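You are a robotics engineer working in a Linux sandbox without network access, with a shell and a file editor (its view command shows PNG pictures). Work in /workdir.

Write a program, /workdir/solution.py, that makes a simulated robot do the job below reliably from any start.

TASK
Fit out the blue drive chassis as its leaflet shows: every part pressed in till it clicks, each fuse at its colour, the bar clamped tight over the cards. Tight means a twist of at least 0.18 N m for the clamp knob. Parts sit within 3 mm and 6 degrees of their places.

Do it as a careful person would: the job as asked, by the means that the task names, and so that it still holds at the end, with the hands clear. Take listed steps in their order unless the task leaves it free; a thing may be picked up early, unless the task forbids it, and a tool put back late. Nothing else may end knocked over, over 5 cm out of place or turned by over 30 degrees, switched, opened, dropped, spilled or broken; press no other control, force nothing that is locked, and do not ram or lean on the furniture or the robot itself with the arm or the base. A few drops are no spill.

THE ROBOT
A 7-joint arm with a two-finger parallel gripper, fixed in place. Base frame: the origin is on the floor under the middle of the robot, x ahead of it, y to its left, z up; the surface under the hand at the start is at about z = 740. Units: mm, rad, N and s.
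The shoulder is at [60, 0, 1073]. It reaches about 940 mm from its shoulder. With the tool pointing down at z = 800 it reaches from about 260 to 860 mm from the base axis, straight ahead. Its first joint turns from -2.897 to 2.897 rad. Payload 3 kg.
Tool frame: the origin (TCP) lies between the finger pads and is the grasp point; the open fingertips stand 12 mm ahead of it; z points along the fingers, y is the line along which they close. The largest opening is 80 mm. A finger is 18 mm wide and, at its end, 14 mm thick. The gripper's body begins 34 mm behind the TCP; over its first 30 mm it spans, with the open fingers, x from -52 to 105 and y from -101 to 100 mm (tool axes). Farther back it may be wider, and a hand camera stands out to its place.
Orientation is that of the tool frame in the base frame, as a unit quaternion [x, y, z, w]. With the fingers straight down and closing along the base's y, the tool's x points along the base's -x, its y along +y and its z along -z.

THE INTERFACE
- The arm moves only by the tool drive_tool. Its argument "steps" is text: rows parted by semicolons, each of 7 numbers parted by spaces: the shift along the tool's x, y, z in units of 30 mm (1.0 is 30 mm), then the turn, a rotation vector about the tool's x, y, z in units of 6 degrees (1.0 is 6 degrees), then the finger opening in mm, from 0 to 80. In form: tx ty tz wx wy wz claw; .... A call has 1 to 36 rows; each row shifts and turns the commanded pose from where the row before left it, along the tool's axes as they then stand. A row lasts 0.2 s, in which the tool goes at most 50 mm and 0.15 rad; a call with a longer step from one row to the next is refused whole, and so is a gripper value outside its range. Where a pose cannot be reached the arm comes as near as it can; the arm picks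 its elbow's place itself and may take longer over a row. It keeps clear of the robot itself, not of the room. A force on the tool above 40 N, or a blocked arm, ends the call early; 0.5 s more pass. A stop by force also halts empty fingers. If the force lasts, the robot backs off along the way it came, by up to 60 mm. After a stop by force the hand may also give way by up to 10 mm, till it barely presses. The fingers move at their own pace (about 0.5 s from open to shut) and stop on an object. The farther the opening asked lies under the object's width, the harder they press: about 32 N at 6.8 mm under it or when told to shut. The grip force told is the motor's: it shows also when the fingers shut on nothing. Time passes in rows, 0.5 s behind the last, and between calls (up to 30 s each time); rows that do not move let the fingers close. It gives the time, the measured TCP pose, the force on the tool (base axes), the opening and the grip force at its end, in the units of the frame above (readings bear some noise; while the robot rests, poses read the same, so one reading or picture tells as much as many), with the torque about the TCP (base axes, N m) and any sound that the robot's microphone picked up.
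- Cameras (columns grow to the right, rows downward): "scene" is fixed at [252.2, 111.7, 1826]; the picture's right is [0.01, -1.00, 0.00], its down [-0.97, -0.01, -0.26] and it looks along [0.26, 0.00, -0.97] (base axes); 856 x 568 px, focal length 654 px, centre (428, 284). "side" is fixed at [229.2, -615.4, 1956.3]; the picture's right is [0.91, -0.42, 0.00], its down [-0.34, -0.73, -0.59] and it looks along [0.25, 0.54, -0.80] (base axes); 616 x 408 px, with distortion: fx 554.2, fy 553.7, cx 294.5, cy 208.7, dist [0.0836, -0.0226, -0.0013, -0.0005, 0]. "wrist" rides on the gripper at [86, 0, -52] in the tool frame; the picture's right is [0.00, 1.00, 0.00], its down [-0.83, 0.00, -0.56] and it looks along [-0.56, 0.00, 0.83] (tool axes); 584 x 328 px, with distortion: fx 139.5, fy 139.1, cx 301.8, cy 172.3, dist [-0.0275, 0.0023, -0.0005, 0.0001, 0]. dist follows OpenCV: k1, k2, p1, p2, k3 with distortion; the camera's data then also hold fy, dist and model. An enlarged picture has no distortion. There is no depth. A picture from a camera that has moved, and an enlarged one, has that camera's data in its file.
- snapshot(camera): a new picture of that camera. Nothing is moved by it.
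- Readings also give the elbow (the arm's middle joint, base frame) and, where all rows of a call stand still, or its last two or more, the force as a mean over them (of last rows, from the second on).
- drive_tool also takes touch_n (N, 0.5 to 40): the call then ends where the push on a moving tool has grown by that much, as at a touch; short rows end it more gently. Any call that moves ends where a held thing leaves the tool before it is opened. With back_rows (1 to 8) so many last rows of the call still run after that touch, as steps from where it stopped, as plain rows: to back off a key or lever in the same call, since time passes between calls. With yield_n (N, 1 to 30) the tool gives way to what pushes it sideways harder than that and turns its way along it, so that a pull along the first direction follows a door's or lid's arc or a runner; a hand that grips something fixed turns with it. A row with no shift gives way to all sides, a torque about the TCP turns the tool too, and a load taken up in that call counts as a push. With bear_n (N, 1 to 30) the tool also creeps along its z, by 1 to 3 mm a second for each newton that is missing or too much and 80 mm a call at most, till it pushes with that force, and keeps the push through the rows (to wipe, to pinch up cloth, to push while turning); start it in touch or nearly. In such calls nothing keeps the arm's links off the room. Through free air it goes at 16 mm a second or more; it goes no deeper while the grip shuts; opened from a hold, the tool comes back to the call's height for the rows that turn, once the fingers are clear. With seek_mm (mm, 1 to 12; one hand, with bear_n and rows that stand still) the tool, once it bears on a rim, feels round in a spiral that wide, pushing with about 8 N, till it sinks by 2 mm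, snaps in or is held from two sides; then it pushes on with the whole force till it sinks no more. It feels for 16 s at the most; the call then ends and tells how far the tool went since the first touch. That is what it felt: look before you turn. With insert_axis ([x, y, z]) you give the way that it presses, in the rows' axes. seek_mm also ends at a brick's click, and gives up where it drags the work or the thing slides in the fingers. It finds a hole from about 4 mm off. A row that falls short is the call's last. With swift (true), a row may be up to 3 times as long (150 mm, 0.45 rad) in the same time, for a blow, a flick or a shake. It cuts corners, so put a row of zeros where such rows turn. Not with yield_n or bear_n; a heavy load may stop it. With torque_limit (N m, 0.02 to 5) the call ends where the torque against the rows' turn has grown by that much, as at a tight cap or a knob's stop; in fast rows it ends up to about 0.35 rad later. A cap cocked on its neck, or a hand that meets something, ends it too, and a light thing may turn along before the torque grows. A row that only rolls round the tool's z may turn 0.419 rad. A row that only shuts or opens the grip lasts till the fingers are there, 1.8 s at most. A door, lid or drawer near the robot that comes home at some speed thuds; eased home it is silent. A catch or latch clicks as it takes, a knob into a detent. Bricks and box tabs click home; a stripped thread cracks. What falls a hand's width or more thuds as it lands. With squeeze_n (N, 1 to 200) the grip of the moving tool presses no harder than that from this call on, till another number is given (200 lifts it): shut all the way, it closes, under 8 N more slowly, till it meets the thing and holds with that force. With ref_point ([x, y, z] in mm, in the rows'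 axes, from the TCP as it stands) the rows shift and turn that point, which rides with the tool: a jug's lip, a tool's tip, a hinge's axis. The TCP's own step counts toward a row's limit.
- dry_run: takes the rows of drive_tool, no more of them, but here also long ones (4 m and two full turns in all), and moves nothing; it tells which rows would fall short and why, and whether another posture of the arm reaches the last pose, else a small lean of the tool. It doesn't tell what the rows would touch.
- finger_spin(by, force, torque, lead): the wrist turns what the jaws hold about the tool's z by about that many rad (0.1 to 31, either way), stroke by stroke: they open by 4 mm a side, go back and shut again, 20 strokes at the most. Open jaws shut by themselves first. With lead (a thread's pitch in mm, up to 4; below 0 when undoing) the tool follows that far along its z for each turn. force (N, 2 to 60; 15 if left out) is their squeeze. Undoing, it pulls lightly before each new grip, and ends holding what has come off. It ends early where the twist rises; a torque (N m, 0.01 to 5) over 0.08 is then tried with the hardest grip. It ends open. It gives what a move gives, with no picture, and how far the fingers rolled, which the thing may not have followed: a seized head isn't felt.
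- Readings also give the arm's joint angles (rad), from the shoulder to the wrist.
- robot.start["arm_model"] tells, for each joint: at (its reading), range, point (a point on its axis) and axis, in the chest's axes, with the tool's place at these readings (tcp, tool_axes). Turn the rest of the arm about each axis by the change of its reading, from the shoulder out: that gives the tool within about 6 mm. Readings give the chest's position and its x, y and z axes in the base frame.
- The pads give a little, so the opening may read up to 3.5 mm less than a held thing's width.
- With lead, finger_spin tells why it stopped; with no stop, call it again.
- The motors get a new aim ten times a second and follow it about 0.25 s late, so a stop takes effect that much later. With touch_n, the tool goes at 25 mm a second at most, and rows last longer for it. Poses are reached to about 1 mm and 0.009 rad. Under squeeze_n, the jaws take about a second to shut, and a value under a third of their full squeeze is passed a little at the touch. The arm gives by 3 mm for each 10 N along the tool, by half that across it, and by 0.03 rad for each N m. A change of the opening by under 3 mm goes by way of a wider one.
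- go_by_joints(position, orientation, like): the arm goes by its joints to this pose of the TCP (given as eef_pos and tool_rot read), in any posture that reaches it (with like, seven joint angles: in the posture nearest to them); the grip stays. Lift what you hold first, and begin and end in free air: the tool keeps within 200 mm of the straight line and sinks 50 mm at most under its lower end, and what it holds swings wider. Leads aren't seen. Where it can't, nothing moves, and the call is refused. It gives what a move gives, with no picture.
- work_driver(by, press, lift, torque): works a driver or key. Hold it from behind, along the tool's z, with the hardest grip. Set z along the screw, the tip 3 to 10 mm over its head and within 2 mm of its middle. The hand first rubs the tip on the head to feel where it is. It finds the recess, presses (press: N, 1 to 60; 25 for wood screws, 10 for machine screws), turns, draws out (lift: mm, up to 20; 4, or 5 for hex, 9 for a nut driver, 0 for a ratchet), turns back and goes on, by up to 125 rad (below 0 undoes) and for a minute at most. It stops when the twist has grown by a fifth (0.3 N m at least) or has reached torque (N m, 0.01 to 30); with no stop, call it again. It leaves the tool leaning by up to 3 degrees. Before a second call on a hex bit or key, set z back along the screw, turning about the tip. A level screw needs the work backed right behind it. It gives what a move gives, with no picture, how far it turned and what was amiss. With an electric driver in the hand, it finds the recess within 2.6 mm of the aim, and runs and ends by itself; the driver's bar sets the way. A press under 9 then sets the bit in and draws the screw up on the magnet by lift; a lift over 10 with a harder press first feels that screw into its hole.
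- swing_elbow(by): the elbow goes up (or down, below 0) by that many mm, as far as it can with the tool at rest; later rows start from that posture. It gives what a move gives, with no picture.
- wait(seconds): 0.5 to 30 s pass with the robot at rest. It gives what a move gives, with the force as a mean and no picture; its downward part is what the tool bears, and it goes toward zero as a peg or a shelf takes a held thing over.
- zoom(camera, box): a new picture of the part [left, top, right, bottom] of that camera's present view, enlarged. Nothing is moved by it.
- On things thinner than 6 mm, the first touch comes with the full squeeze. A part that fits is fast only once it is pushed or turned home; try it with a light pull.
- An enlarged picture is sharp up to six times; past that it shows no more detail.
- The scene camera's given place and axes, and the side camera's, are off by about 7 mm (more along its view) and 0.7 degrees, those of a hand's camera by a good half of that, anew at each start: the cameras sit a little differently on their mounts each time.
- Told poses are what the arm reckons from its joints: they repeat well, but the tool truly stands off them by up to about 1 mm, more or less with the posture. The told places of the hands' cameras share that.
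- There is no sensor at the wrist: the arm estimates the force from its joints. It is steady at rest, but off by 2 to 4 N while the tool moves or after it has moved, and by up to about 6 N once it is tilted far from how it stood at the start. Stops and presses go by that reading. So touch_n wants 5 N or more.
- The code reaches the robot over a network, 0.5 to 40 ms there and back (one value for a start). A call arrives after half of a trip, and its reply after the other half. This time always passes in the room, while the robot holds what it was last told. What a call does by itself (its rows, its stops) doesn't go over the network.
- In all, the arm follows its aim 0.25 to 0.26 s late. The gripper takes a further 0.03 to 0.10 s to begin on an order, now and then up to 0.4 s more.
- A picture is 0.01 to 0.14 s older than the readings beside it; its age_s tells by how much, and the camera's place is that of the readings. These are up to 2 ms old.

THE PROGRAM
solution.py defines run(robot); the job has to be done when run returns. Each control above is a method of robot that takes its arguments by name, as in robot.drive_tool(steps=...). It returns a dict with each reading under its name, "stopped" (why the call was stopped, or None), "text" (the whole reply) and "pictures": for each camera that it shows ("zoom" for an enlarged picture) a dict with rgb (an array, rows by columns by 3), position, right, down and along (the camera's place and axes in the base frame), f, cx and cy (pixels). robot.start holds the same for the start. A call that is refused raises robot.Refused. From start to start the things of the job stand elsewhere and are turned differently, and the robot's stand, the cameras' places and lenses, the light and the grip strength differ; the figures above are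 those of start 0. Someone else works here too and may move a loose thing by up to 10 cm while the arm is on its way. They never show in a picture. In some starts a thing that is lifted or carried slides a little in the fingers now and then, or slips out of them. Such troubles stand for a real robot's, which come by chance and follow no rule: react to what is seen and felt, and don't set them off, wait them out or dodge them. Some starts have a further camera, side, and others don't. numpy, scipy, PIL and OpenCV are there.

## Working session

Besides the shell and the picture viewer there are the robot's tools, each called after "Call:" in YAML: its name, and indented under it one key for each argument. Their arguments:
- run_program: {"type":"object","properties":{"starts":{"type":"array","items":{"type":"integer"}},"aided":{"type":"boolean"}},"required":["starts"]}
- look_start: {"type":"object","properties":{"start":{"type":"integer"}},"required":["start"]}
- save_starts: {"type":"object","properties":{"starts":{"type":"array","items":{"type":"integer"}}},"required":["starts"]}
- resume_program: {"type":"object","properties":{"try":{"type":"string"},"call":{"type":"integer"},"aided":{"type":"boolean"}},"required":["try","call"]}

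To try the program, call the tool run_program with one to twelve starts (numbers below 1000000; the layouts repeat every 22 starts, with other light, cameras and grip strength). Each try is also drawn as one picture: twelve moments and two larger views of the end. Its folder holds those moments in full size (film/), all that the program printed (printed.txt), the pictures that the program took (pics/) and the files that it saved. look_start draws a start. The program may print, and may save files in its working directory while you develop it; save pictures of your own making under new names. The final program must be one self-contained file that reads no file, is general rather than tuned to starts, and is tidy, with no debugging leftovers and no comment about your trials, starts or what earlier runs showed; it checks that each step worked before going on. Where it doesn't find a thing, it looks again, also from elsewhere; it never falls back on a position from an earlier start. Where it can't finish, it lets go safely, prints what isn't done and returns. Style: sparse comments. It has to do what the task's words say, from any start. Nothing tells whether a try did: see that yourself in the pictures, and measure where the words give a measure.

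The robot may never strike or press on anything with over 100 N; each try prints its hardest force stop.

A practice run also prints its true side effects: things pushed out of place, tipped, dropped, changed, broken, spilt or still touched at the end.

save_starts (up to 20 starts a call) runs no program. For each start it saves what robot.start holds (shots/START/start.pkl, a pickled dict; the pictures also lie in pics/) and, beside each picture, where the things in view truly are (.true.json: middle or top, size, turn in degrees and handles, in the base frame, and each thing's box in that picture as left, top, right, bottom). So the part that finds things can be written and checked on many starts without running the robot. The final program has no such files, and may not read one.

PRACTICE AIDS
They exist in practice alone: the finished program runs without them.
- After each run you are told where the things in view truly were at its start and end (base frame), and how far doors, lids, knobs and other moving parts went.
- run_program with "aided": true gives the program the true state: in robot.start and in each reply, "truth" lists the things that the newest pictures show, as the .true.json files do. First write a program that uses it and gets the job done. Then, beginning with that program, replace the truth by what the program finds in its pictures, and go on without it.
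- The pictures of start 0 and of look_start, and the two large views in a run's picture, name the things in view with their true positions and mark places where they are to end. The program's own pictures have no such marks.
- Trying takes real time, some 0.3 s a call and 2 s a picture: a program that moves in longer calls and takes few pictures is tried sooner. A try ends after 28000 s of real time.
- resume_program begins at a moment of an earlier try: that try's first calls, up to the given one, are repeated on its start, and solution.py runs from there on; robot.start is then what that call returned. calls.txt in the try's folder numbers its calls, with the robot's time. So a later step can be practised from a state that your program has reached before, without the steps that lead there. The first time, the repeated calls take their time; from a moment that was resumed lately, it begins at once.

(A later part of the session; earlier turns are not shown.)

```bash
cd /workdir && ls -la . src dev && cat build.sh && wc -l src/*.py && cat src/10_geometry.py src/20_models.py
```

```text
.:
total 120
drwxr-xr-x  8 agent agent  4096 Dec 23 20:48 .
drwxr-xr-x 22 root  root   4096 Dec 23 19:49 ..
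-rwxr-xr-x  1 agent agent   224 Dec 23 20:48 build.sh
drwxr-xr-x  2 agent agent  4096 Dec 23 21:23 dev
-rw-r--r--  1 agent agent   784 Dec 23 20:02 grid.py
-rw-r--r--  1 agent agent   440 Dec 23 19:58 mont.py
drwxr-xr-x  2 agent agent  4096 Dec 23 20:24 pics
drwxr-xr-x 33 agent agent  4096 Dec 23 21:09 runs
drwxr-xr-x 42 agent agent  4096 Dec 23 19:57 shots
-rw-r--r--  1 agent agent 67340 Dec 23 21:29 solution.py
drwxr-xr-x  2 agent agent  4096 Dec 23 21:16 src
drwxr-xr-x  3 agent agent  4096 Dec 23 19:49 start0
-rwxr-xr-x  1 agent agent   246 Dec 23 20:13 zm.sh

dev:
total 324320
drwxr-xr-x 2 agent agent      4096 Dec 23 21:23 .
drwxr-xr-x 8 agent agent      4096 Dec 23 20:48 ..
-rw-r--r-- 1 agent agent      3019 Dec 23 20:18 base0.py
-rw-r--r-- 1 agent agent 140401977 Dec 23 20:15 ch.pkl
-rw-r--r-- 1 agent agent 163328726 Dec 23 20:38 ch3.pkl
-rw-r--r-- 1 agent agent       282 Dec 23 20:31 coarse.pkl
-rw-r--r-- 1 agent agent      2089 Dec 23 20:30 coarse.py
-rw-r--r-- 1 agent agent      1713 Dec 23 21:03 collect.py
-rw-r--r-- 1 agent agent     10963 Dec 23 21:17 fix.pkl
-rw-r--r-- 1 agent agent       841 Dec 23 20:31 lay.py
-rw-r--r-- 1 agent agent     77489 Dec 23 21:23 loc.pkl
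-rw-r--r-- 1 agent agent      2665 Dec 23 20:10 m_ch.py
-rw-r--r-- 1 agent agent      1446 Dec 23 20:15 m_ch2.py
-rw-r--r-- 1 agent agent      1738 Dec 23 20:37 m_ch3.py
-rw-r--r-- 1 agent agent      1192 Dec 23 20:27 m_hand.py
-rw-r--r-- 1 agent agent      1478 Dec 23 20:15 m_pad.py
-rw-r--r-- 1 agent agent      5346 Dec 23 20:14 m_parts.py
-rw-r--r-- 1 agent agent      1387 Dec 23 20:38 m_rib.py
-rw-r--r-- 1 agent agent      6475 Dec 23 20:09 meas.py
-rw-r--r-- 1 agent agent      1783 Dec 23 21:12 off.py
-rw-r--r-- 1 agent agent      1326 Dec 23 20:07 ortho.py
-rw-r--r-- 1 agent agent      2315 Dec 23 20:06 sfm.py
-rw-r--r-- 1 agent agent     67340 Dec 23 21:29 sol.py
-rw-r--r-- 1 agent agent      1112 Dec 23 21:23 t_blob.py
-rw-r--r-- 1 agent agent      1068 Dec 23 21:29 t_fix.py
-rw-r--r-- 1 agent agent      1844 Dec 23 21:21 t_loc.py
-rw-r--r-- 1 agent agent       727 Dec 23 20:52 tile.py
-rw-r--r-- 1 agent agent       611 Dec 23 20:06 util.py
-rw-r--r-- 1 agent agent  28100054 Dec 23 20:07 v005.pkl
-rw-r--r-- 1 agent agent       337 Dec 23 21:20 v_loc.py

src:
total 92
drwxr-xr-x 2 agent agent  4096 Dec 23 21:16 .
drwxr-xr-x 8 agent agent  4096 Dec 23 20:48 ..
-rw-r--r-- 1 agent agent  7647 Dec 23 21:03 10_geometry.py
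-rw-r--r-- 1 agent agent  5933 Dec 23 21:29 20_models.py
-rw-r--r-- 1 agent agent 12361 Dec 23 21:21 30_vision.py
-rw-r--r-- 1 agent agent  4870 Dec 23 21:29 35_parts.py
-rw-r--r-- 1 agent agent 11717 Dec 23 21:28 40_finding.py
-rw-r--r-- 1 agent agent  3972 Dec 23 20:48 45_ground.py
-rw-r--r-- 1 agent agent  8245 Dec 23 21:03 50_arm.py
-rw-r--r-- 1 agent agent  5222 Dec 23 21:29 55_scene.py
-rw-r--r-- 1 agent agent  7373 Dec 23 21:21 60_cell.py
#!/bin/bash
cd /workdir
if [ "$1" = dev ]; then cat src/[0-9]*.py $2 > solution.py; else cat src/[0-9]*.py | grep -v '#dbg$' > solution.py; fi
cat src/[0-9]*.py > dev/sol.py
python3 -c "import solution" && wc -l solution.py
  208 src/10_geometry.py
  169 src/20_models.py
  253 src/30_vision.py
  111 src/35_parts.py
  214 src/40_finding.py
   84 src/45_ground.py
  168 src/50_arm.py
   92 src/55_scene.py
  143 src/60_cell.py
 1442 total
"""Fits out the drive chassis: cards, fuses, relays, terminal blocks, bar and knobs.

Lengths are in mm. Poses are 4x4 matrices in the chassis frame (origin on the table under
its middle, x to its back, y to its left). A part's origin is the middle of its top face.
"""
from dataclasses import dataclass
from functools import cached_property, lru_cache
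from itertools import product

import cv2
import numpy as np
from scipy import ndimage
from scipy.spatial.transform import Rotation
import pickle, time, traceback  #dbg

X, Y, Z = np.eye(3)
inv = np.linalg.inv
norm = np.linalg.norm
np.set_printoptions(precision=2, suppress=True, linewidth=170)  #dbg
LOG, SHOTS = [], []  #dbg
def note(*a): LOG.append('# ' + ' '.join(str(round(x, 2) if isinstance(x, (float, np.floating)) else x) for x in a))  #dbg


class Trouble(Exception):
    """A step did not work out."""


# ---------------------------------------------------------------- geometry

def pose(R, p):
    R = np.asarray(R, float)
    T = np.zeros(R.shape[:-2] + (4, 4))
    T[..., :3, :3], T[..., :3, 3], T[..., 3, 3] = R, p, 1
    return T


def shift(x=0., y=0., z=0.):
    return pose(np.eye(3), (x, y, z))


def twist(v):
    v = np.asarray(v, float)
    return pose(Rotation.from_rotvec(v[..., 3:]).as_matrix(), v[..., :3])


def untwist(T):
    return np.r_[T[:3, 3], Rotation.from_matrix(T[:3, :3]).as_rotvec()]


def turn(axis, degrees):
    return twist(np.r_[0, 0, 0, axis * np.radians(degrees)])


def apply(T, points):
    points = np.asarray(points, float)
    moved = points @ np.swapaxes(T[..., :3, :3], -1, -2)
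    return moved + (T[..., :3, 3] if points.ndim == 1 else T[..., None, :3, 3])


def unit(v):
    return v / (norm(v, axis=-1, keepdims=True) + 1e-12)


def swing(a, b):
    """The shortest rotation vector from direction a to direction b."""
    axis = np.cross(a, b)
    return unit(axis) * np.arctan2(norm(axis), a @ b)


def spin(rotvec):
    return twist(np.r_[0, 0, 0, rotvec])


def heading(v):
    return np.degrees(np.arctan2(v[1], v[0]))


def lean(T):
    return np.degrees(np.arccos(np.clip(T[..., 2, 2], -1, 1)))


def ring(x, y, radius, count, phase=0.):
    angles = phase + np.arange(count) * 2 * np.pi / count
    return np.column_stack([x + radius * np.cos(angles), y + radius * np.sin(angles)])


def oblong(x, y, dx, dy):
    return np.array([(-1, -1), (1, -1), (1, 1), (-1, 1)]) * (dx / 2, dy / 2) + (x, y)


DOWN = turn(Y, 180)


@dataclass
class Solid:
    """A convex prism: normals @ p <= offsets. The corners are two rings, low then high."""
    normals: np.ndarray
    offsets: np.ndarray
    corners: np.ndarray

    def placed(self, T):
        normals = self.normals @ T[:3, :3].T
        return Solid(normals, self.offsets + normals @ T[:3, 3], apply(T, self.corners))

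    def outside(self, points):
        return (points @ self.normals.T - self.offsets).max(-1)

    def skin(self, step):
        """Points all over the surface, edges included."""
        low, high = np.split(self.corners, 2)
        n = len(low)
        quads = [(low[i], low[i - 1], high[i], high[i - 1]) for i in range(n)]
        quads += [(r[i], r[i + 1], r[-i - 1], r[-i - 2]) for r in (low, high) for i in range((n - 1) // 2)]
        points = []
        for a, b, c, d in quads:
            s = np.linspace(0, 1, int(max(norm(b - a), norm(d - c)) / step) + 2)[:, None, None]
            t = np.linspace(0, 1, int(max(norm(c - a), norm(d - b)) / step) + 2)[None, :, None]
            points.append(((a + s * (b - a)) * (1 - t) + (c + s * (d - c)) * t).reshape(-1, 3))
        return np.unique(np.concatenate(points).round(1), axis=0)


def first_hit(solids, eye, rays, shrink=0.):
    """For each ray, the multiple of its length at which it first enters a solid."""
    reach = np.full(len(rays), np.inf)
    directions = unit(rays)
    for solid in solids:
        middle = solid.corners.mean(0)
        radius, distance = norm(solid.corners - middle, axis=1).max(), norm(middle - eye)
        bound = np.sqrt(distance ** 2 - radius ** 2) if distance > radius else -np.inf
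        near = np.flatnonzero(directions @ (middle - eye) >= bound)
        if len(near):
            rate = solid.normals @ rays[near].T + 1e-12
            t = (solid.offsets - shrink - solid.normals @ eye)[:, None] / rate
            enter, leave = np.where(rate < 0, t, 0).max(0), np.where(rate > 0, t, np.inf).min(0)
            reach[near] = np.minimum(reach[near], np.where(enter < leave, enter, np.inf))
    return reach


class Shape:
    """Convex solids together with the edges and marks that a camera sees of them."""

    def __init__(self, step=1.5):
        self.solids, self.lines, self.step = [], [], step

    def prism(self, outline, low, high, axis=2, edges="top side bottom", bevel=0., solid=True):
        outline = np.array(outline, float)
        order = np.argsort([(axis + 1) % 3, (axis + 2) % 3, axis])

        def lift(flat, level):
            return np.column_stack([flat, np.full(len(flat), level)])[:, order]

        out = unit((np.roll(outline, -1, 0) - outline)[:, ::-1] * (1, -1))
        out *= np.sign(((outline - outline.mean(0)) * out).sum(1))[:, None]
        sides, up = lift(out, 0), np.eye(3)[axis]
        lower, upper = lift(outline, low), lift(outline, high)
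        if solid:
            offsets = np.r_[(sides * lower).sum(1), high, -low]
            self.solids.append(Solid(np.vstack([sides, up, -up]), offsets, np.vstack([lower, upper])))
        for i, side in enumerate(sides):
            j = (i + 1) % len(sides)
            choice = {"top": (upper[i], upper[j], side, up, bevel),
                      "bottom": (lower[i], lower[j], side, -up, bevel),
                      "side": (lower[i], upper[i], sides[i - 1], side, bevel),
                      "foot": (lower[i], lower[j], side, side, 0)}
            self.lines += [choice[name] for name in edges.split()]

    def box(self, x, y, dx, dy, low, high, **options):
        self.prism(oblong(x, y, dx, dy), low, high, **options)

    def mark(self, points, normal, closed=True):
        points = np.array(points, float)
        for i in range(0 if closed else 1, len(points)):
            self.lines.append((points[i - 1], points[i], normal, normal, 0))

    def print_on_top(self, outline, level):
        self.mark([(x, y, level) for x, y in outline], Z)

    def placed(self, T):
        return [solid.placed(T) for solid in self.solids]

    @cached_property
    def corners(self):
        return np.concatenate([solid.corners for solid in self.solids])

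    @cached_property
    def samples(self):
        rows = []
        for a, b, first, second, bevel in self.lines:
            length = norm(b - a)
            count, spare = max(1, round((length - 1.5) / self.step)), min(.75 / length, .3)
            for t in spare + (1 - 2 * spare) * (np.arange(count) + .5) / count:
                rows.append((a + t * (b - a), (b - a) / length, first, second, [bevel]))
        return [np.array(column, float) for column in zip(*rows)]

    def edges_from(self, eye):
        """Points on the edges that face the eye, and their directions."""
        points, along, first, second, bevel = self.samples
        sight = unit(eye - points)
        a, b = (first * sight).sum(1), (second * sight).sum(1)
        ridge = first + second
        rim = unit(np.cross(along, sight))
        rim *= np.sign((rim * ridge).sum(1))[:, None]
        bulge = np.where((a * b < 0)[:, None], rim, unit(ridge))
        points = points + bevel * (bulge - 2 * ridge / (ridge ** 2).sum(1)[:, None])
        facing = np.maximum(a, b) > .08
        return points[facing], along[facing]


# ---------------------------------------------------------------- the kit and the hand

ROW_X, CAGE_X, SOCKET_TOP, BOARD_TOP, GUIDE_TOP = -56.5, 41.5, 23., 12.4, 57.3
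CARD_YS, FUSE_YS, RELAY_YS = (64, 32, 0, -32, -64), (125, 98, 71), (33, -12)
BLOCK_YS, POST_YS, POST_TOP, STUD_TOP = (-48, -75, -102, -129), (112.2, -112.2), 100.5, 121.4
TRAY_TOP, RACK_TOP, RACK_PITCH = 17.5, 26., 30.
TRAY_POCKETS = [(3, y) for y in (-57, -19, 19, 57)]


def chassis_shape():
    s = Shape(3.)
    s.box(-96.9, 0, 2.75, 299.1, 0, 22, edges="top side")
    s.box(96.9, 0, 2.75, 299.1, 0, 50, edges="top side")
    s.box(0, 0, 196.6, 299.1, 0, BOARD_TOP, edges="")
    s.print_on_top(oblong(0, 0, 191.1, 293.6), BOARD_TOP)
    for side in (-1, 1):
        low, high = sorted((side * 149.55, side * 146.8))
        s.prism([(0, -98.3), (0, 98.3), (50, 98.3), (22, -98.3)], low, high, axis=1, edges="")
        for y in (low, high):
            s.mark([(-98.3, y, 22), (98.3, y, 50)], Z, False)
        s.box(57, side * 157, 26, 16, 0, 9, edges="")
        s.box(CAGE_X + side * 42.2, 0, 2.8, 149.2, BOARD_TOP, GUIDE_TOP, edges="top side foot")
        s.box(CAGE_X + side * 37, 0, 7.4, 149.2, BOARD_TOP, GUIDE_TOP - .5, edges="")
        for y in (-48, -16, 16, 48):
            s.print_on_top(oblong(CAGE_X + side * 35.9, y, 5.4, 23.1), GUIDE_TOP)
    for y in POST_YS:
        s.prism(ring(CAGE_X, y, 6.3, 6), BOARD_TOP, POST_TOP, edges="top")
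        s.prism(ring(CAGE_X, y, 3, 8), POST_TOP, STUD_TOP, edges="")
    for y in CARD_YS:
        s.box(CAGE_X, y, 66, 9.9, BOARD_TOP, SOCKET_TOP, edges="top")
        s.mark([(-2.1, y + dy, z) for dy, z in oblong(0, 44.5, 19.8, 8.4)], -X)
    for y in FUSE_YS:
        s.box(ROW_X, y, 34.8, 15, BOARD_TOP, SOCKET_TOP, edges="top side foot", bevel=.5)
        s.mark([(x, y + dy, BOARD_TOP) for x, dy in oblong(-17.3, 0, 10, 24.3)], Z, False)
        for dx in (-8, 8):
            s.print_on_top(oblong(ROW_X + dx, y, 10.2, 3.8), SOCKET_TOP - .3)
    for y in RELAY_YS:
        s.box(ROW_X, y, 31.8, 31.8, BOARD_TOP, SOCKET_TOP, edges="top foot", bevel=.5)
        for dy in (-8, 8):
            s.print_on_top(oblong(ROW_X, y + dy, 26.1, 3.8), SOCKET_TOP - .3)
    for y in BLOCK_YS:
        s.box(ROW_X, y, 35.1, 15.1, BOARD_TOP, SOCKET_TOP + .2, edges="top", bevel=.3)
        s.print_on_top(oblong(ROW_X, y, 29.4, 9.5), SOCKET_TOP)
    return s


def tray_shape():
    s = Shape(3.)
    s.box(0, 0, 198, 150, 0, TRAY_TOP, edges="top", bevel=.5)
    holes = [oblong(-71.3, y, 26.4, 3.15) for y in (-46, 0, 46)]
    holes += [oblong(x, y, 28.4, 8.25) for x, y in TRAY_POCKETS]
    holes += [oblong(78, y, 22.3, 19) for y in (-35, 35)]
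    for hole in holes:
        s.print_on_top(hole, TRAY_TOP)
    return s


def rack_shape():
    s = Shape(3.)
    s.box(0, 0, 92, 156, 0, RACK_TOP, edges="top", bevel=.5)
    for k in range(-2, 3):
        s.print_on_top(oblong(0, k * RACK_PITCH, 78, 3), RACK_TOP)
    return s


def leaflet_shape():
    s = Shape(3.)
    s.prism([(0, 0), (0, 250), (420, 250), (420, 242)], -210.5, 210.5, axis=1, edges="")
    s.mark([(115, -210.5, 200), (0, -210.5, 0), (0, 210.5, 0), (115, 210.5, 200)], unit(np.array([-1, 0, .58])), False)
    return s


def rests_shape():
    s = Shape()
    for x in (-80, 80):
        s.box(x, 0, 11, 37, -20, -8)
    return s


def wall_shape():
    s = Shape()
    s.box(400, 0, 180, 1500, 0, 900)
    return s


def add_blade(shape, x, y, width, top, tip):
    a, b = x - width / 2, x + width / 2
    outline = [(top, a), (top, b), (tip + 2.2, b), (tip, b - 1.5), (tip, a + 1.5), (tip + 2.2, a)]
    shape.prism(outline, y - .75, y + .75, axis=1, edges="top bottom")


def fuse_shape():
    s = Shape()
    s.box(0, 0, 28.8, 8.9, -21.5, 0, bevel=.7)
    for x in (-8, 8):
        add_blade(s, x, 0, 8.3, -21.5, -31.5)
    return s


def relay_shape():
    s = Shape()
    s.box(0, 0, 27.8, 27.8, -26, 0, bevel=1.2)
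    for x, y in product((-7.2, 7.2), (-8, 8)):
        add_blade(s, x, y, 6.7, -26, -35.5)
    return s


def block_shape():
    s = Shape()
    s.box(0, 0, 30.9, 13, -18.8, 0, bevel=.8)
    s.box(0, 0, 27, 7.1, -28, -18.8, edges="side bottom")
    for x in (-11.4, -3.8, 3.8, 11.4):
        s.print_on_top(ring(x, 0, 2.7, 8), .2)
        for side in (-1, 1):
            s.mark([(u, side * 6.5, z) for u, z in oblong(x, -8.9, 4.5, 6.2)], side * Y)
    return s


def knob_shape():
    s = Shape()
    s.prism(ring(0, 0, 14.5, 10), -12, 0, edges="top bottom")
    s.prism(ring(0, 0, 8, 10), -17, -12, edges="bottom")
    s.print_on_top(ring(0, 0, 3, 12), 0)
    s.mark([(x, y, -17) for x, y in ring(0, 0, 3, 12)], -Z)
    return s


def bar_shape():
    s = Shape(3.)
    s.box(0, 0, 248, 20, -8, 0, edges="top bottom")
    for x in POST_YS:
        s.print_on_top(ring(x, 0, 3.8, 16), 0)
    return s


def card_shape(heat_sink):
    s = Shape()
    s.box(0, 0, 40, 11.8, -18.3, 0, bevel=1.2)
    s.box(0, 0, 76, 2.1, -76, -16)
    s.box(-11.3, 0, 36.5, 2.1, -84, -76, edges="bottom")
    if heat_sink:
        s.box(0, -6, 28, 10, -50, -24, edges="top")
    return s


@lru_cache(None)
def finger_shape(opening):
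    s = Shape()
    for side in (-1, 1):
        profile = [(0, 12), (14, 12), (14, -4), (26, -24), (26, -34), (0, -34)]
        for part in (profile[:3] + [(0, -4)], [(0, -4)] + profile[2:]):
            s.prism([(side * (opening / 2 + y), z) for y, z in part], -9, 9, axis=0, edges="")
    return s


def palm_shape():
    s = Shape()
    s.prism([(-34, -20), (-34, 20), (-60, 30), (-100, 30), (-100, -30), (-60, -30)], -101, 101, axis=1)
    s.box(-42, 0, 24, 60, -100, -45)
    s.prism([(-45, 97), (-66, 111), (-82, 90), (-60, 74)], -24, 24, axis=1)
    s.box(58, 0, 60, 48, -90, -64)
    s.prism(ring(0, 0, 48, 12), -290, -100)
    return s


CHASSIS, TRAY, RACK = chassis_shape(), tray_shape(), rack_shape()
LEAFLET, RESTS, WALL, PALM = leaflet_shape(), rests_shape(), wall_shape(), palm_shape()
```

```bash
cd /workdir && cat src/30_vision.py src/35_parts.py
```

```text
# ---------------------------------------------------------------- pictures

HUES = {"green": (127, 24, .2), "yellow": (47, 9, .45), "orange": (23, 7, .5), "red": (3, 10, .4), "blue": (220, 18, .35)}


class Picture:
    """One picture, with its camera's pose (x right, y down, z along the view)."""

    def __init__(self, data):
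        self.rgb = np.ascontiguousarray(data["rgb"])
        self.size = np.array(self.rgb.shape[1::-1])
        self.f = data["f"]
        self.centre = np.array([data["cx"], data["cy"]]) - .5
        self.bend = data["dist"][:2] if data.get("dist") is not None else (0, 0)
        axes = np.column_stack([data["right"], data["down"], data["along"]])
        self.told = pose(Rotation.from_matrix(axes).as_matrix(), data["position"])
        self.T = self.told
        self.hand, self.masks = [], {}

    @property
    def eye(self):
        return self.T[:3, 3]

    def pixels(self, local):
        flat = local[..., :2] / np.maximum(local[..., 2:], 1e-3)
        if self.bend[0]:
            r2 = np.minimum((flat ** 2).sum(-1, keepdims=True), 9)
            flat = flat * (1 + self.bend[0] * r2 + self.bend[1] * r2 ** 2)
        return flat * self.f + self.centre

    def project(self, points):
        return self.pixels((points - self.eye) @ self.T[:3, :3])

    def inside(self, pixels, border=0):
        return ((pixels >= border) & (pixels <= self.size - 1 - border)).all(-1)

    def scale(self, point):
        """Pixels per mm at the point."""
        return self.f / max((point - self.eye) @ self.T[:3, 2], 1.)

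    def shows(self, point, radius):
        return self.inside(self.project(point), radius * self.scale(point))

    def read(self, image, points):
        return sample(image, self.project(points))

    @cached_property
    def smooth(self):
        return cv2.GaussianBlur(np.sqrt(self.rgb.astype(np.float32) + 8), (0, 0), .9)

    @cached_property
    def tones(self):
        """Hue, saturation and brightness, with the table as the measure of grey."""
        rgb = cv2.GaussianBlur(self.rgb.astype(np.float32) + 1, (0, 0), .7)
        some, cast = rgb[::4, ::4].reshape(-1, 3), np.ones(3)
        for limit in (.3, .15, .08):
            paleness = np.ptp(some / cast, axis=1) / some.max(1) + (some.mean(1) < 50)
            grey = some[paleness <= max(limit, np.percentile(paleness, 3))]
            cast = np.median(grey / grey.mean(1, keepdims=True), 0)
        white = (cast * np.percentile(grey.mean(1), 60)).astype(np.float32)
        return cv2.split(cv2.cvtColor(rgb / white, cv2.COLOR_RGB2HSV))

    def mask(self, *colours):
        """How surely (0 to 1) each pixel has one of the colours."""
        hue, saturation, value = self.tones
        for colour in set(colours) - set(self.masks):
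            if colour == "dark":
                sure = np.minimum((.66 - value) / .2, (.3 - saturation) / .1)
            else:
                middle, width, least = HUES[colour]
                off = abs((hue - middle + 180) % 360 - 180)
                sure = np.minimum(np.minimum(2.5 - 2 * off / width, 2 * saturation / least - 1.3), value / .1 - 1.2)
            self.masks[colour] = np.clip(sure, 0, 1)
        return np.max([self.masks[colour] for colour in colours], 0)

    def edge_profiles(self, pixels, normals, reach):
        """Edge strength across each expected edge, in half pixels from -reach to reach."""
        steps = np.arange(-reach - 1, reach + 1.01, .5)
        line = pixels[:, None] + normals[:, None] * steps[:, None]
        along = normals[:, None, ::-1] * (1, -1)
        tone = sum(sample(self.smooth, line + k * along) for k in (-3, -1.5, 0, 1.5, 3)) / 5
        return steps[1:-1], norm(tone[:, 2:] - tone[:, :-2], axis=2)

    def nearest_edges(self, pixels, normals, reach):
        steps, strength = self.edge_profiles(pixels, normals, reach)
        inner = strength[:, 1:-1]
        peaks = (inner >= strength[:, 2:]) & (inner > strength[:, :-2])
        merit = np.sqrt(inner) * peaks * np.exp(-.5 * (steps[1:-1] / (.7 * reach)) ** 2)
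        i, j = np.arange(len(pixels)), merit.argmax(1) + 1
        a, b, c = strength[i, j - 1], strength[i, j], strength[i, j + 1]
        found = merit.max(1) > 0
        offset = steps[j] + found * .25 * (a - c) / np.minimum(a - 2 * b + c, -1e-6)
        return offset, b * found


def sample(image, pixels):
    pixels = np.asarray(pixels, np.float32)
    table = pixels.reshape(-1, pixels.shape[-2], 2)
    values = cv2.remap(image, table, None, cv2.INTER_LINEAR, borderMode=cv2.BORDER_REPLICATE)
    return values.reshape(pixels.shape[:-1] + image.shape[2:])


def grid(x0, x1, y0, y1, step, level=0.):
    xs, ys = np.meshgrid(np.arange(x0, x1, step), np.arange(y0, y1, step), indexing="ij")
    return np.stack([xs, ys, np.full(xs.shape, level)], -1).astype(np.float32)


def visible_edges(shape, T, picture, others=()):
    """The shape's edge points in view, with their pixels and their normals in the picture."""
    camera = inv(T) @ picture.T
    eye = camera[:3, 3]
    points, along = shape.edges_from(eye)
    local = (points - eye) @ camera[:3, :3]
    keep = np.flatnonzero(picture.inside(picture.pixels(local), 4) & (local[:, 2] > 10))
    keep = keep[first_hit(shape.solids, eye, points[keep] - eye, .5) > 1]
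    keep = keep[first_hit([*others, *picture.hand], picture.eye, apply(T, points[keep]) - picture.eye) > 1]
    pixels = picture.pixels(local[keep])
    tangent = unit(picture.pixels(local[keep] + .1 * along[keep] @ camera[:3, :3]) - pixels)
    return points[keep], pixels, tangent[:, ::-1] * (-1, 1)


def edge_equations(shape, T, picture, reach, others=()):
    """How far each edge lies off, and how that changes with the shape's and the camera's pose."""
    points, pixels, normals = visible_edges(shape, T, picture, others)
    if len(points) < 3:
        return np.zeros(0), np.zeros((0, 12))
    camera = inv(T) @ picture.T
    local = (points - camera[:3, 3]) @ camera[:3, :3]
    span = reach * picture.f / np.median(local[:, 2])
    offset, strength = picture.nearest_edges(pixels, normals, max(2, round(span)))
    slope = np.column_stack([normals, -(normals * local[:, :2]).sum(1) / local[:, 2]])
    slope *= picture.f / local[:, 2:]
    own = slope @ camera[:3, :3].T
    rates = np.hstack([own, np.cross(points, own), -slope, -np.cross(local, slope)])
    found, noise = strength > .12, max(.5, span / 4)
    return offset[found] / noise, rates[found] / noise


def robust_step(offsets, rates, drift, spread, tolerance=1.):
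    """The change that fits the edges best, given how far from the prior the pose already is."""
    step, prior = np.zeros(len(drift)), 1 / np.asarray(spread) ** 2
    for scale in np.r_[np.geomspace(tolerance, 1, 4), 1, 1, 1, 1]:
        weight = .1 / (1 + ((offsets - rates @ step) / scale) ** 2) ** 1.5
        normal = rates.T @ (rates * weight[:, None]) + np.diag(prior)
        step = np.linalg.solve(normal, rates.T @ (weight * offsets) - prior * drift)
    return step


def fit(shape, T, pictures, spread, reaches=(2.5, 1.5, 1, .7), others=()):
    """Refines a pose on the edges in the pictures; spread is its doubt in mm and rad, in its own axes.

    Several pictures may each be off by a little. Returns the pose, and the pose as each one shows it.
    """
    first, count = T, len(pictures)
    play, doubt = np.zeros((count, 3)), np.r_[spread, np.full(3 * count, .6 if count > 1 else .01)]
    for reach in reaches:
        offsets, rates = [], []
        for i, picture in enumerate(pictures):
            offset, rate = edge_equations(shape, T @ shift(*play[i]), picture, reach, others)
            offsets.append(offset)
            rates.append(np.hstack([rate[:, :6], np.kron(np.eye(count)[i], rate[:, :3])]))
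        drift = np.r_[untwist(inv(first) @ T), play.ravel()]
        step = robust_step(np.concatenate(offsets), np.concatenate(rates), drift, doubt)
        T, play = T @ twist(step[:6]), play + step[6:].reshape(-1, 3)
    return T, [T @ shift(*own) for own in play]


def support(shape, T, picture, others=()):
    """For each edge point in view, how well (0 to 1) the picture bears it out."""
    points, pixels, normals = visible_edges(shape, T, picture, others)
    if len(points) < 3:
        return np.zeros(0)
    slack = max(.8, .4 * picture.scale(apply(T, points.mean(0))))
    offset, strength = picture.nearest_edges(pixels, normals, round(2.5 * slack))
    return np.exp(-.5 * (offset / slack) ** 2) * np.clip(strength / .2 - .4, 0, 1)


def agreement(shape, poses, pictures, others=()):
    marks = np.concatenate([support(shape, T, picture, others) for T, picture in zip(poses, pictures)])
    return marks.sum() / (len(marks) + 15)


def slide_onto(shape, T, picture, reach, others=()):
    """Shifts a pose on the level, by up to reach, to where its edges fit best."""
    points, pixels, normals = visible_edges(shape, T, picture, others)
    if len(points) < 3:
        return T
    points = apply(T, points)
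    scale = picture.scale(points.mean(0))
    steps, strength = picture.edge_profiles(pixels, normals, round(1.5 * reach * scale))
    strength = ndimage.gaussian_filter1d(np.minimum(strength, .8), max(.7 * scale, 1), axis=1)
    rates = np.array([((picture.project(points + axis) - pixels) * normals).sum(1) for axis in (X, Y)])
    moves = grid(-reach, reach + .1, -reach, reach + .1, max(.5, reach / 15)).reshape(-1, 3)
    index = np.clip(((moves[:, :2] @ rates - steps[0]) * 2).round().astype(int), 0, len(steps) - 1)
    return shift(*moves[strength[np.arange(len(points)), index].sum(1).argmax()]) @ T


def best_match(features, template, points, yaws):
    """Slides a template, turned to each yaw, over features that were read at a grid of points."""
    best, step = (-np.inf, None), points[1, 0, 0] - points[0, 0, 0]
    for yaw in yaws:
        patch = template(yaw, step).astype(np.float32)
        half = len(patch) // 2
        padded = cv2.copyMakeBorder(features, half, half, half, half, cv2.BORDER_CONSTANT)
        _, score, _, (j, i) = cv2.minMaxLoc(cv2.matchTemplate(padded, patch, cv2.TM_CCORR))
        if score > best[0]:
            best = (score, shift(*points[i, j]) @ turn(Z, yaw))
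    return best


def chassis_template(yaw, step):
    half = step * int(190 / step)
    x, y, _ = np.moveaxis(grid(-half, half + .1, -half, half + .1, step) @ turn(Z, yaw)[:3, :3], -1, 0)
    rim = np.maximum(abs(x) - 98, abs(y) - 150)
    labels = (abs(x + 22) < 10) & (abs(y - 98) < 40)
    fittings = (abs(x - CAGE_X) < 45) & (abs(y) < 78) | (abs(x - ROW_X) < 17) | labels
    green = 1. * ((rim < -8) & ~fittings) - ((rim > 4) & (rim < 25))
    blue = 1.5 * (abs(rim) < 8) - .3 * (rim < -15)
    return np.dstack([green, blue, 6. * labels]) * step ** 2


def spot_chassis(picture, points, yaws):
    """The chassis by its colours: a blue rim round a green board with warm labels."""
    colours = picture.read(picture.rgb, points) * picture.inside(picture.project(points))[..., None]
    r, g, b = np.moveaxis(colours.astype(np.float32), -1, 0)
    total = r + g + b + 30
    features = [8 * (g - np.maximum(r, b)) / total, 8 * (b - np.maximum(r, g)) / total, 4 * (r - b) / total - .5]
    return best_match(np.clip(np.dstack(features), 0, 1), chassis_template, points, yaws)


def calibrate(pictures, frame, lens):
    """Fits the chassis frame and the hand camera's mounting error to pictures of the chassis.

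    Each picture's pose has to be right within a few mm; all are then set from the result.
    """
    first = frame
    spread = np.r_[30, 30, 10, .002, .002, .1, 4, 4, 5, .008, .008, .008]
    for reach in (2, 1.5, 1, .7, .7):
        offsets, rates = [], []
        for picture in pictures:
            offset, rate = edge_equations(CHASSIS, np.eye(4), picture, reach)
            reckoned = inv(frame) @ picture.told @ lens
            offsets.append(offset + rate[:, 6:] @ untwist(inv(reckoned) @ picture.T))
            rates.append(rate)
        drift = np.r_[untwist(inv(first) @ frame), untwist(lens)]
        drift[3:5] = swing(frame[2, :3], Z)[:2]
        step = robust_step(np.concatenate(offsets), np.concatenate(rates), drift, spread, 20 if reach == 2 else 1)
        frame, lens = frame @ twist(step[:6]), lens @ twist(step[6:])
        for picture in pictures:
            picture.T = inv(frame) @ picture.told @ lens
    return frame, lens


# ---------------------------------------------------------------- kinds of parts

def upright_on(up):
    """The rotation that brings a direction of a part to the top."""
    up = unit(np.array(up, float))
    return spin(swing(up, Z)) if up[2] > -.999 else turn(X, 180)


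@dataclass(eq=False)
class Kind:
    """Size is that of the body, which the fingers may hold; sink is how deep it enters a holder."""
    name: str
    shape: Shape
    colours: tuple
    size: tuple
    sink: float = 0.
    marks: tuple = ()
    blades: bool = False
    round: bool = False
    symmetric: bool = True

    @cached_property
    def middle(self):
        return np.array([0, 0, -self.size[2] / 2])

    @cached_property
    def skin(self):
        return np.concatenate([solid.skin(5) for solid in self.shape.solids])

    @cached_property
    def outline(self):
        """A few samples of the coloured edges, for the coarse search."""
        points, along, first, second, _ = self.shape.samples
        bare = (points[:, 2] < -self.size[2] - .1) & self.blades
        keep = np.flatnonzero((first != second).any(1) & ~bare)
        keep = keep[np.linspace(0, len(keep) - 1, 72).astype(int)]
        return points[keep] - self.middle, along[keep], first[keep], second[keep]

    @cached_property
    def attitudes(self):
        """Ways to stand, lie or lean on the level, with the body's middle over the origin."""
        angles = np.radians(np.arange(0, 181, 15))
        ups = [(np.sin(a), 0, np.cos(a)) for a in angles]
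        if not self.round:
            ups += [(0, np.sin(a), np.cos(a)) for a in angles[1:-1]] + list(product((1,), (-1, 1), (-1, 1)))
            ups += [(np.cos(a), np.sin(a), 0) for a in angles[1:-1] if abs(np.cos(a)) > .1]
        if not self.symmetric:
            ups += [(-x, -y, z) for x, y, z in ups if np.hypot(x, y) > .1]
        poses = []
        for up in ups:
            T = upright_on(up) @ shift(*-self.middle)
            T = shift(z=-apply(T, self.shape.corners)[:, 2].min()) @ T
            period = 360 if abs(up[2]) < .999 or not self.symmetric else 36 if self.round else 180
            poses += [turn(Z, yaw) @ T for yaw in range(0, period, 10)]
        return np.array(poses)

    @cached_property
    def lookalikes(self):
        """The turns about the body's middle that leave its outline much the same."""
        turns = [np.eye(4), turn(X, 180)] + ([] if self.symmetric else [turn(Z, 180), turn(Y, 180)])
        if np.ptp(self.size) < 3:
            turns = [a @ b for a in turns + [turn(axis, way) for axis in (X, Y) for way in (90, -90)]
                     for b in (np.eye(4), turn(Z, 90))]
        return [shift(*self.middle) @ T @ shift(*-self.middle) for T in turns]

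    @cached_property
    def faces(self):
        """Points on the body's faces, their normals, and whether they lie on print or holes."""
        half, points, normals = np.array(self.size) / 2, [], []
        for axis, side in product(range(3), (-1, 1)):
            spans = [[side * h] if i == axis else np.linspace(2 - h, h - 2, int(h * 1.3)) for i, h in enumerate(half)]
            face = np.array(list(product(*spans))) + self.middle
            points.append(face)
            normals.append(np.tile(side * np.eye(3)[axis], (len(face), 1)))
        points, normals = np.concatenate(points), np.concatenate(normals)
        flush = abs(self.shape.solids[0].outside(points - 1.5 * normals) + 1.5) < .6
        points, normals = points[flush], normals[flush]
        marked = np.zeros(len(points), bool)
        for centre, size in self.marks:
            marked |= (abs(points - centre) <= np.array(size) / 2).all(1)
        return points, normals, marked


FUSES = [Kind(f"{colour} fuse", fuse_shape(), (colour,), (28.8, 8.9, 21.5), 10, [((0, 0, 0), (9, 5, 1))], True)
         for colour in ("yellow", "green", "orange")]
RELAY = Kind("relay", relay_shape(), ("dark",), (27.8, 27.8, 26), 9.5, [((x, 0, 0), (4.6, 18, 1)) for x in (-3.7, 3.7)], True)
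BLOCK = Kind("terminal block", block_shape(), ("green",), (30.9, 13, 18.8), 9.2,
             [(c, s) for x in (-11.4, -3.8, 3.8, 11.4) for c, s in (((x, 0, 0), (5, 5, 1)), ((x, 0, -8.9), (4.5, 14, 6.2)))])
KNOB = Kind("knob", knob_shape(), ("dark",), (27.6, 27.6, 12), 0, [((0, 0, 0), (5.5, 5.5, 1))], round=True)
BAR = Kind("bar", bar_shape(), (), (248, 20, 8))
MAIN_CARD = Kind("main card", card_shape(False), ("red", "green"), (40, 11.8, 18.3), 20, symmetric=False)
AXIS_CARD = Kind("axis card", card_shape(True), ("blue", "green"), (40, 11.8, 18.3), 20, symmetric=False)


@dataclass(eq=False)
class Part:
    kind: Kind
    T: np.ndarray
    merit: float = 0.
    fitted: bool = False
    doubted: bool = False

    @property
    def middle(self):
        return apply(self.T, self.kind.middle)

    @property
    def solids(self):
        return self.kind.shape.placed(self.T)
```

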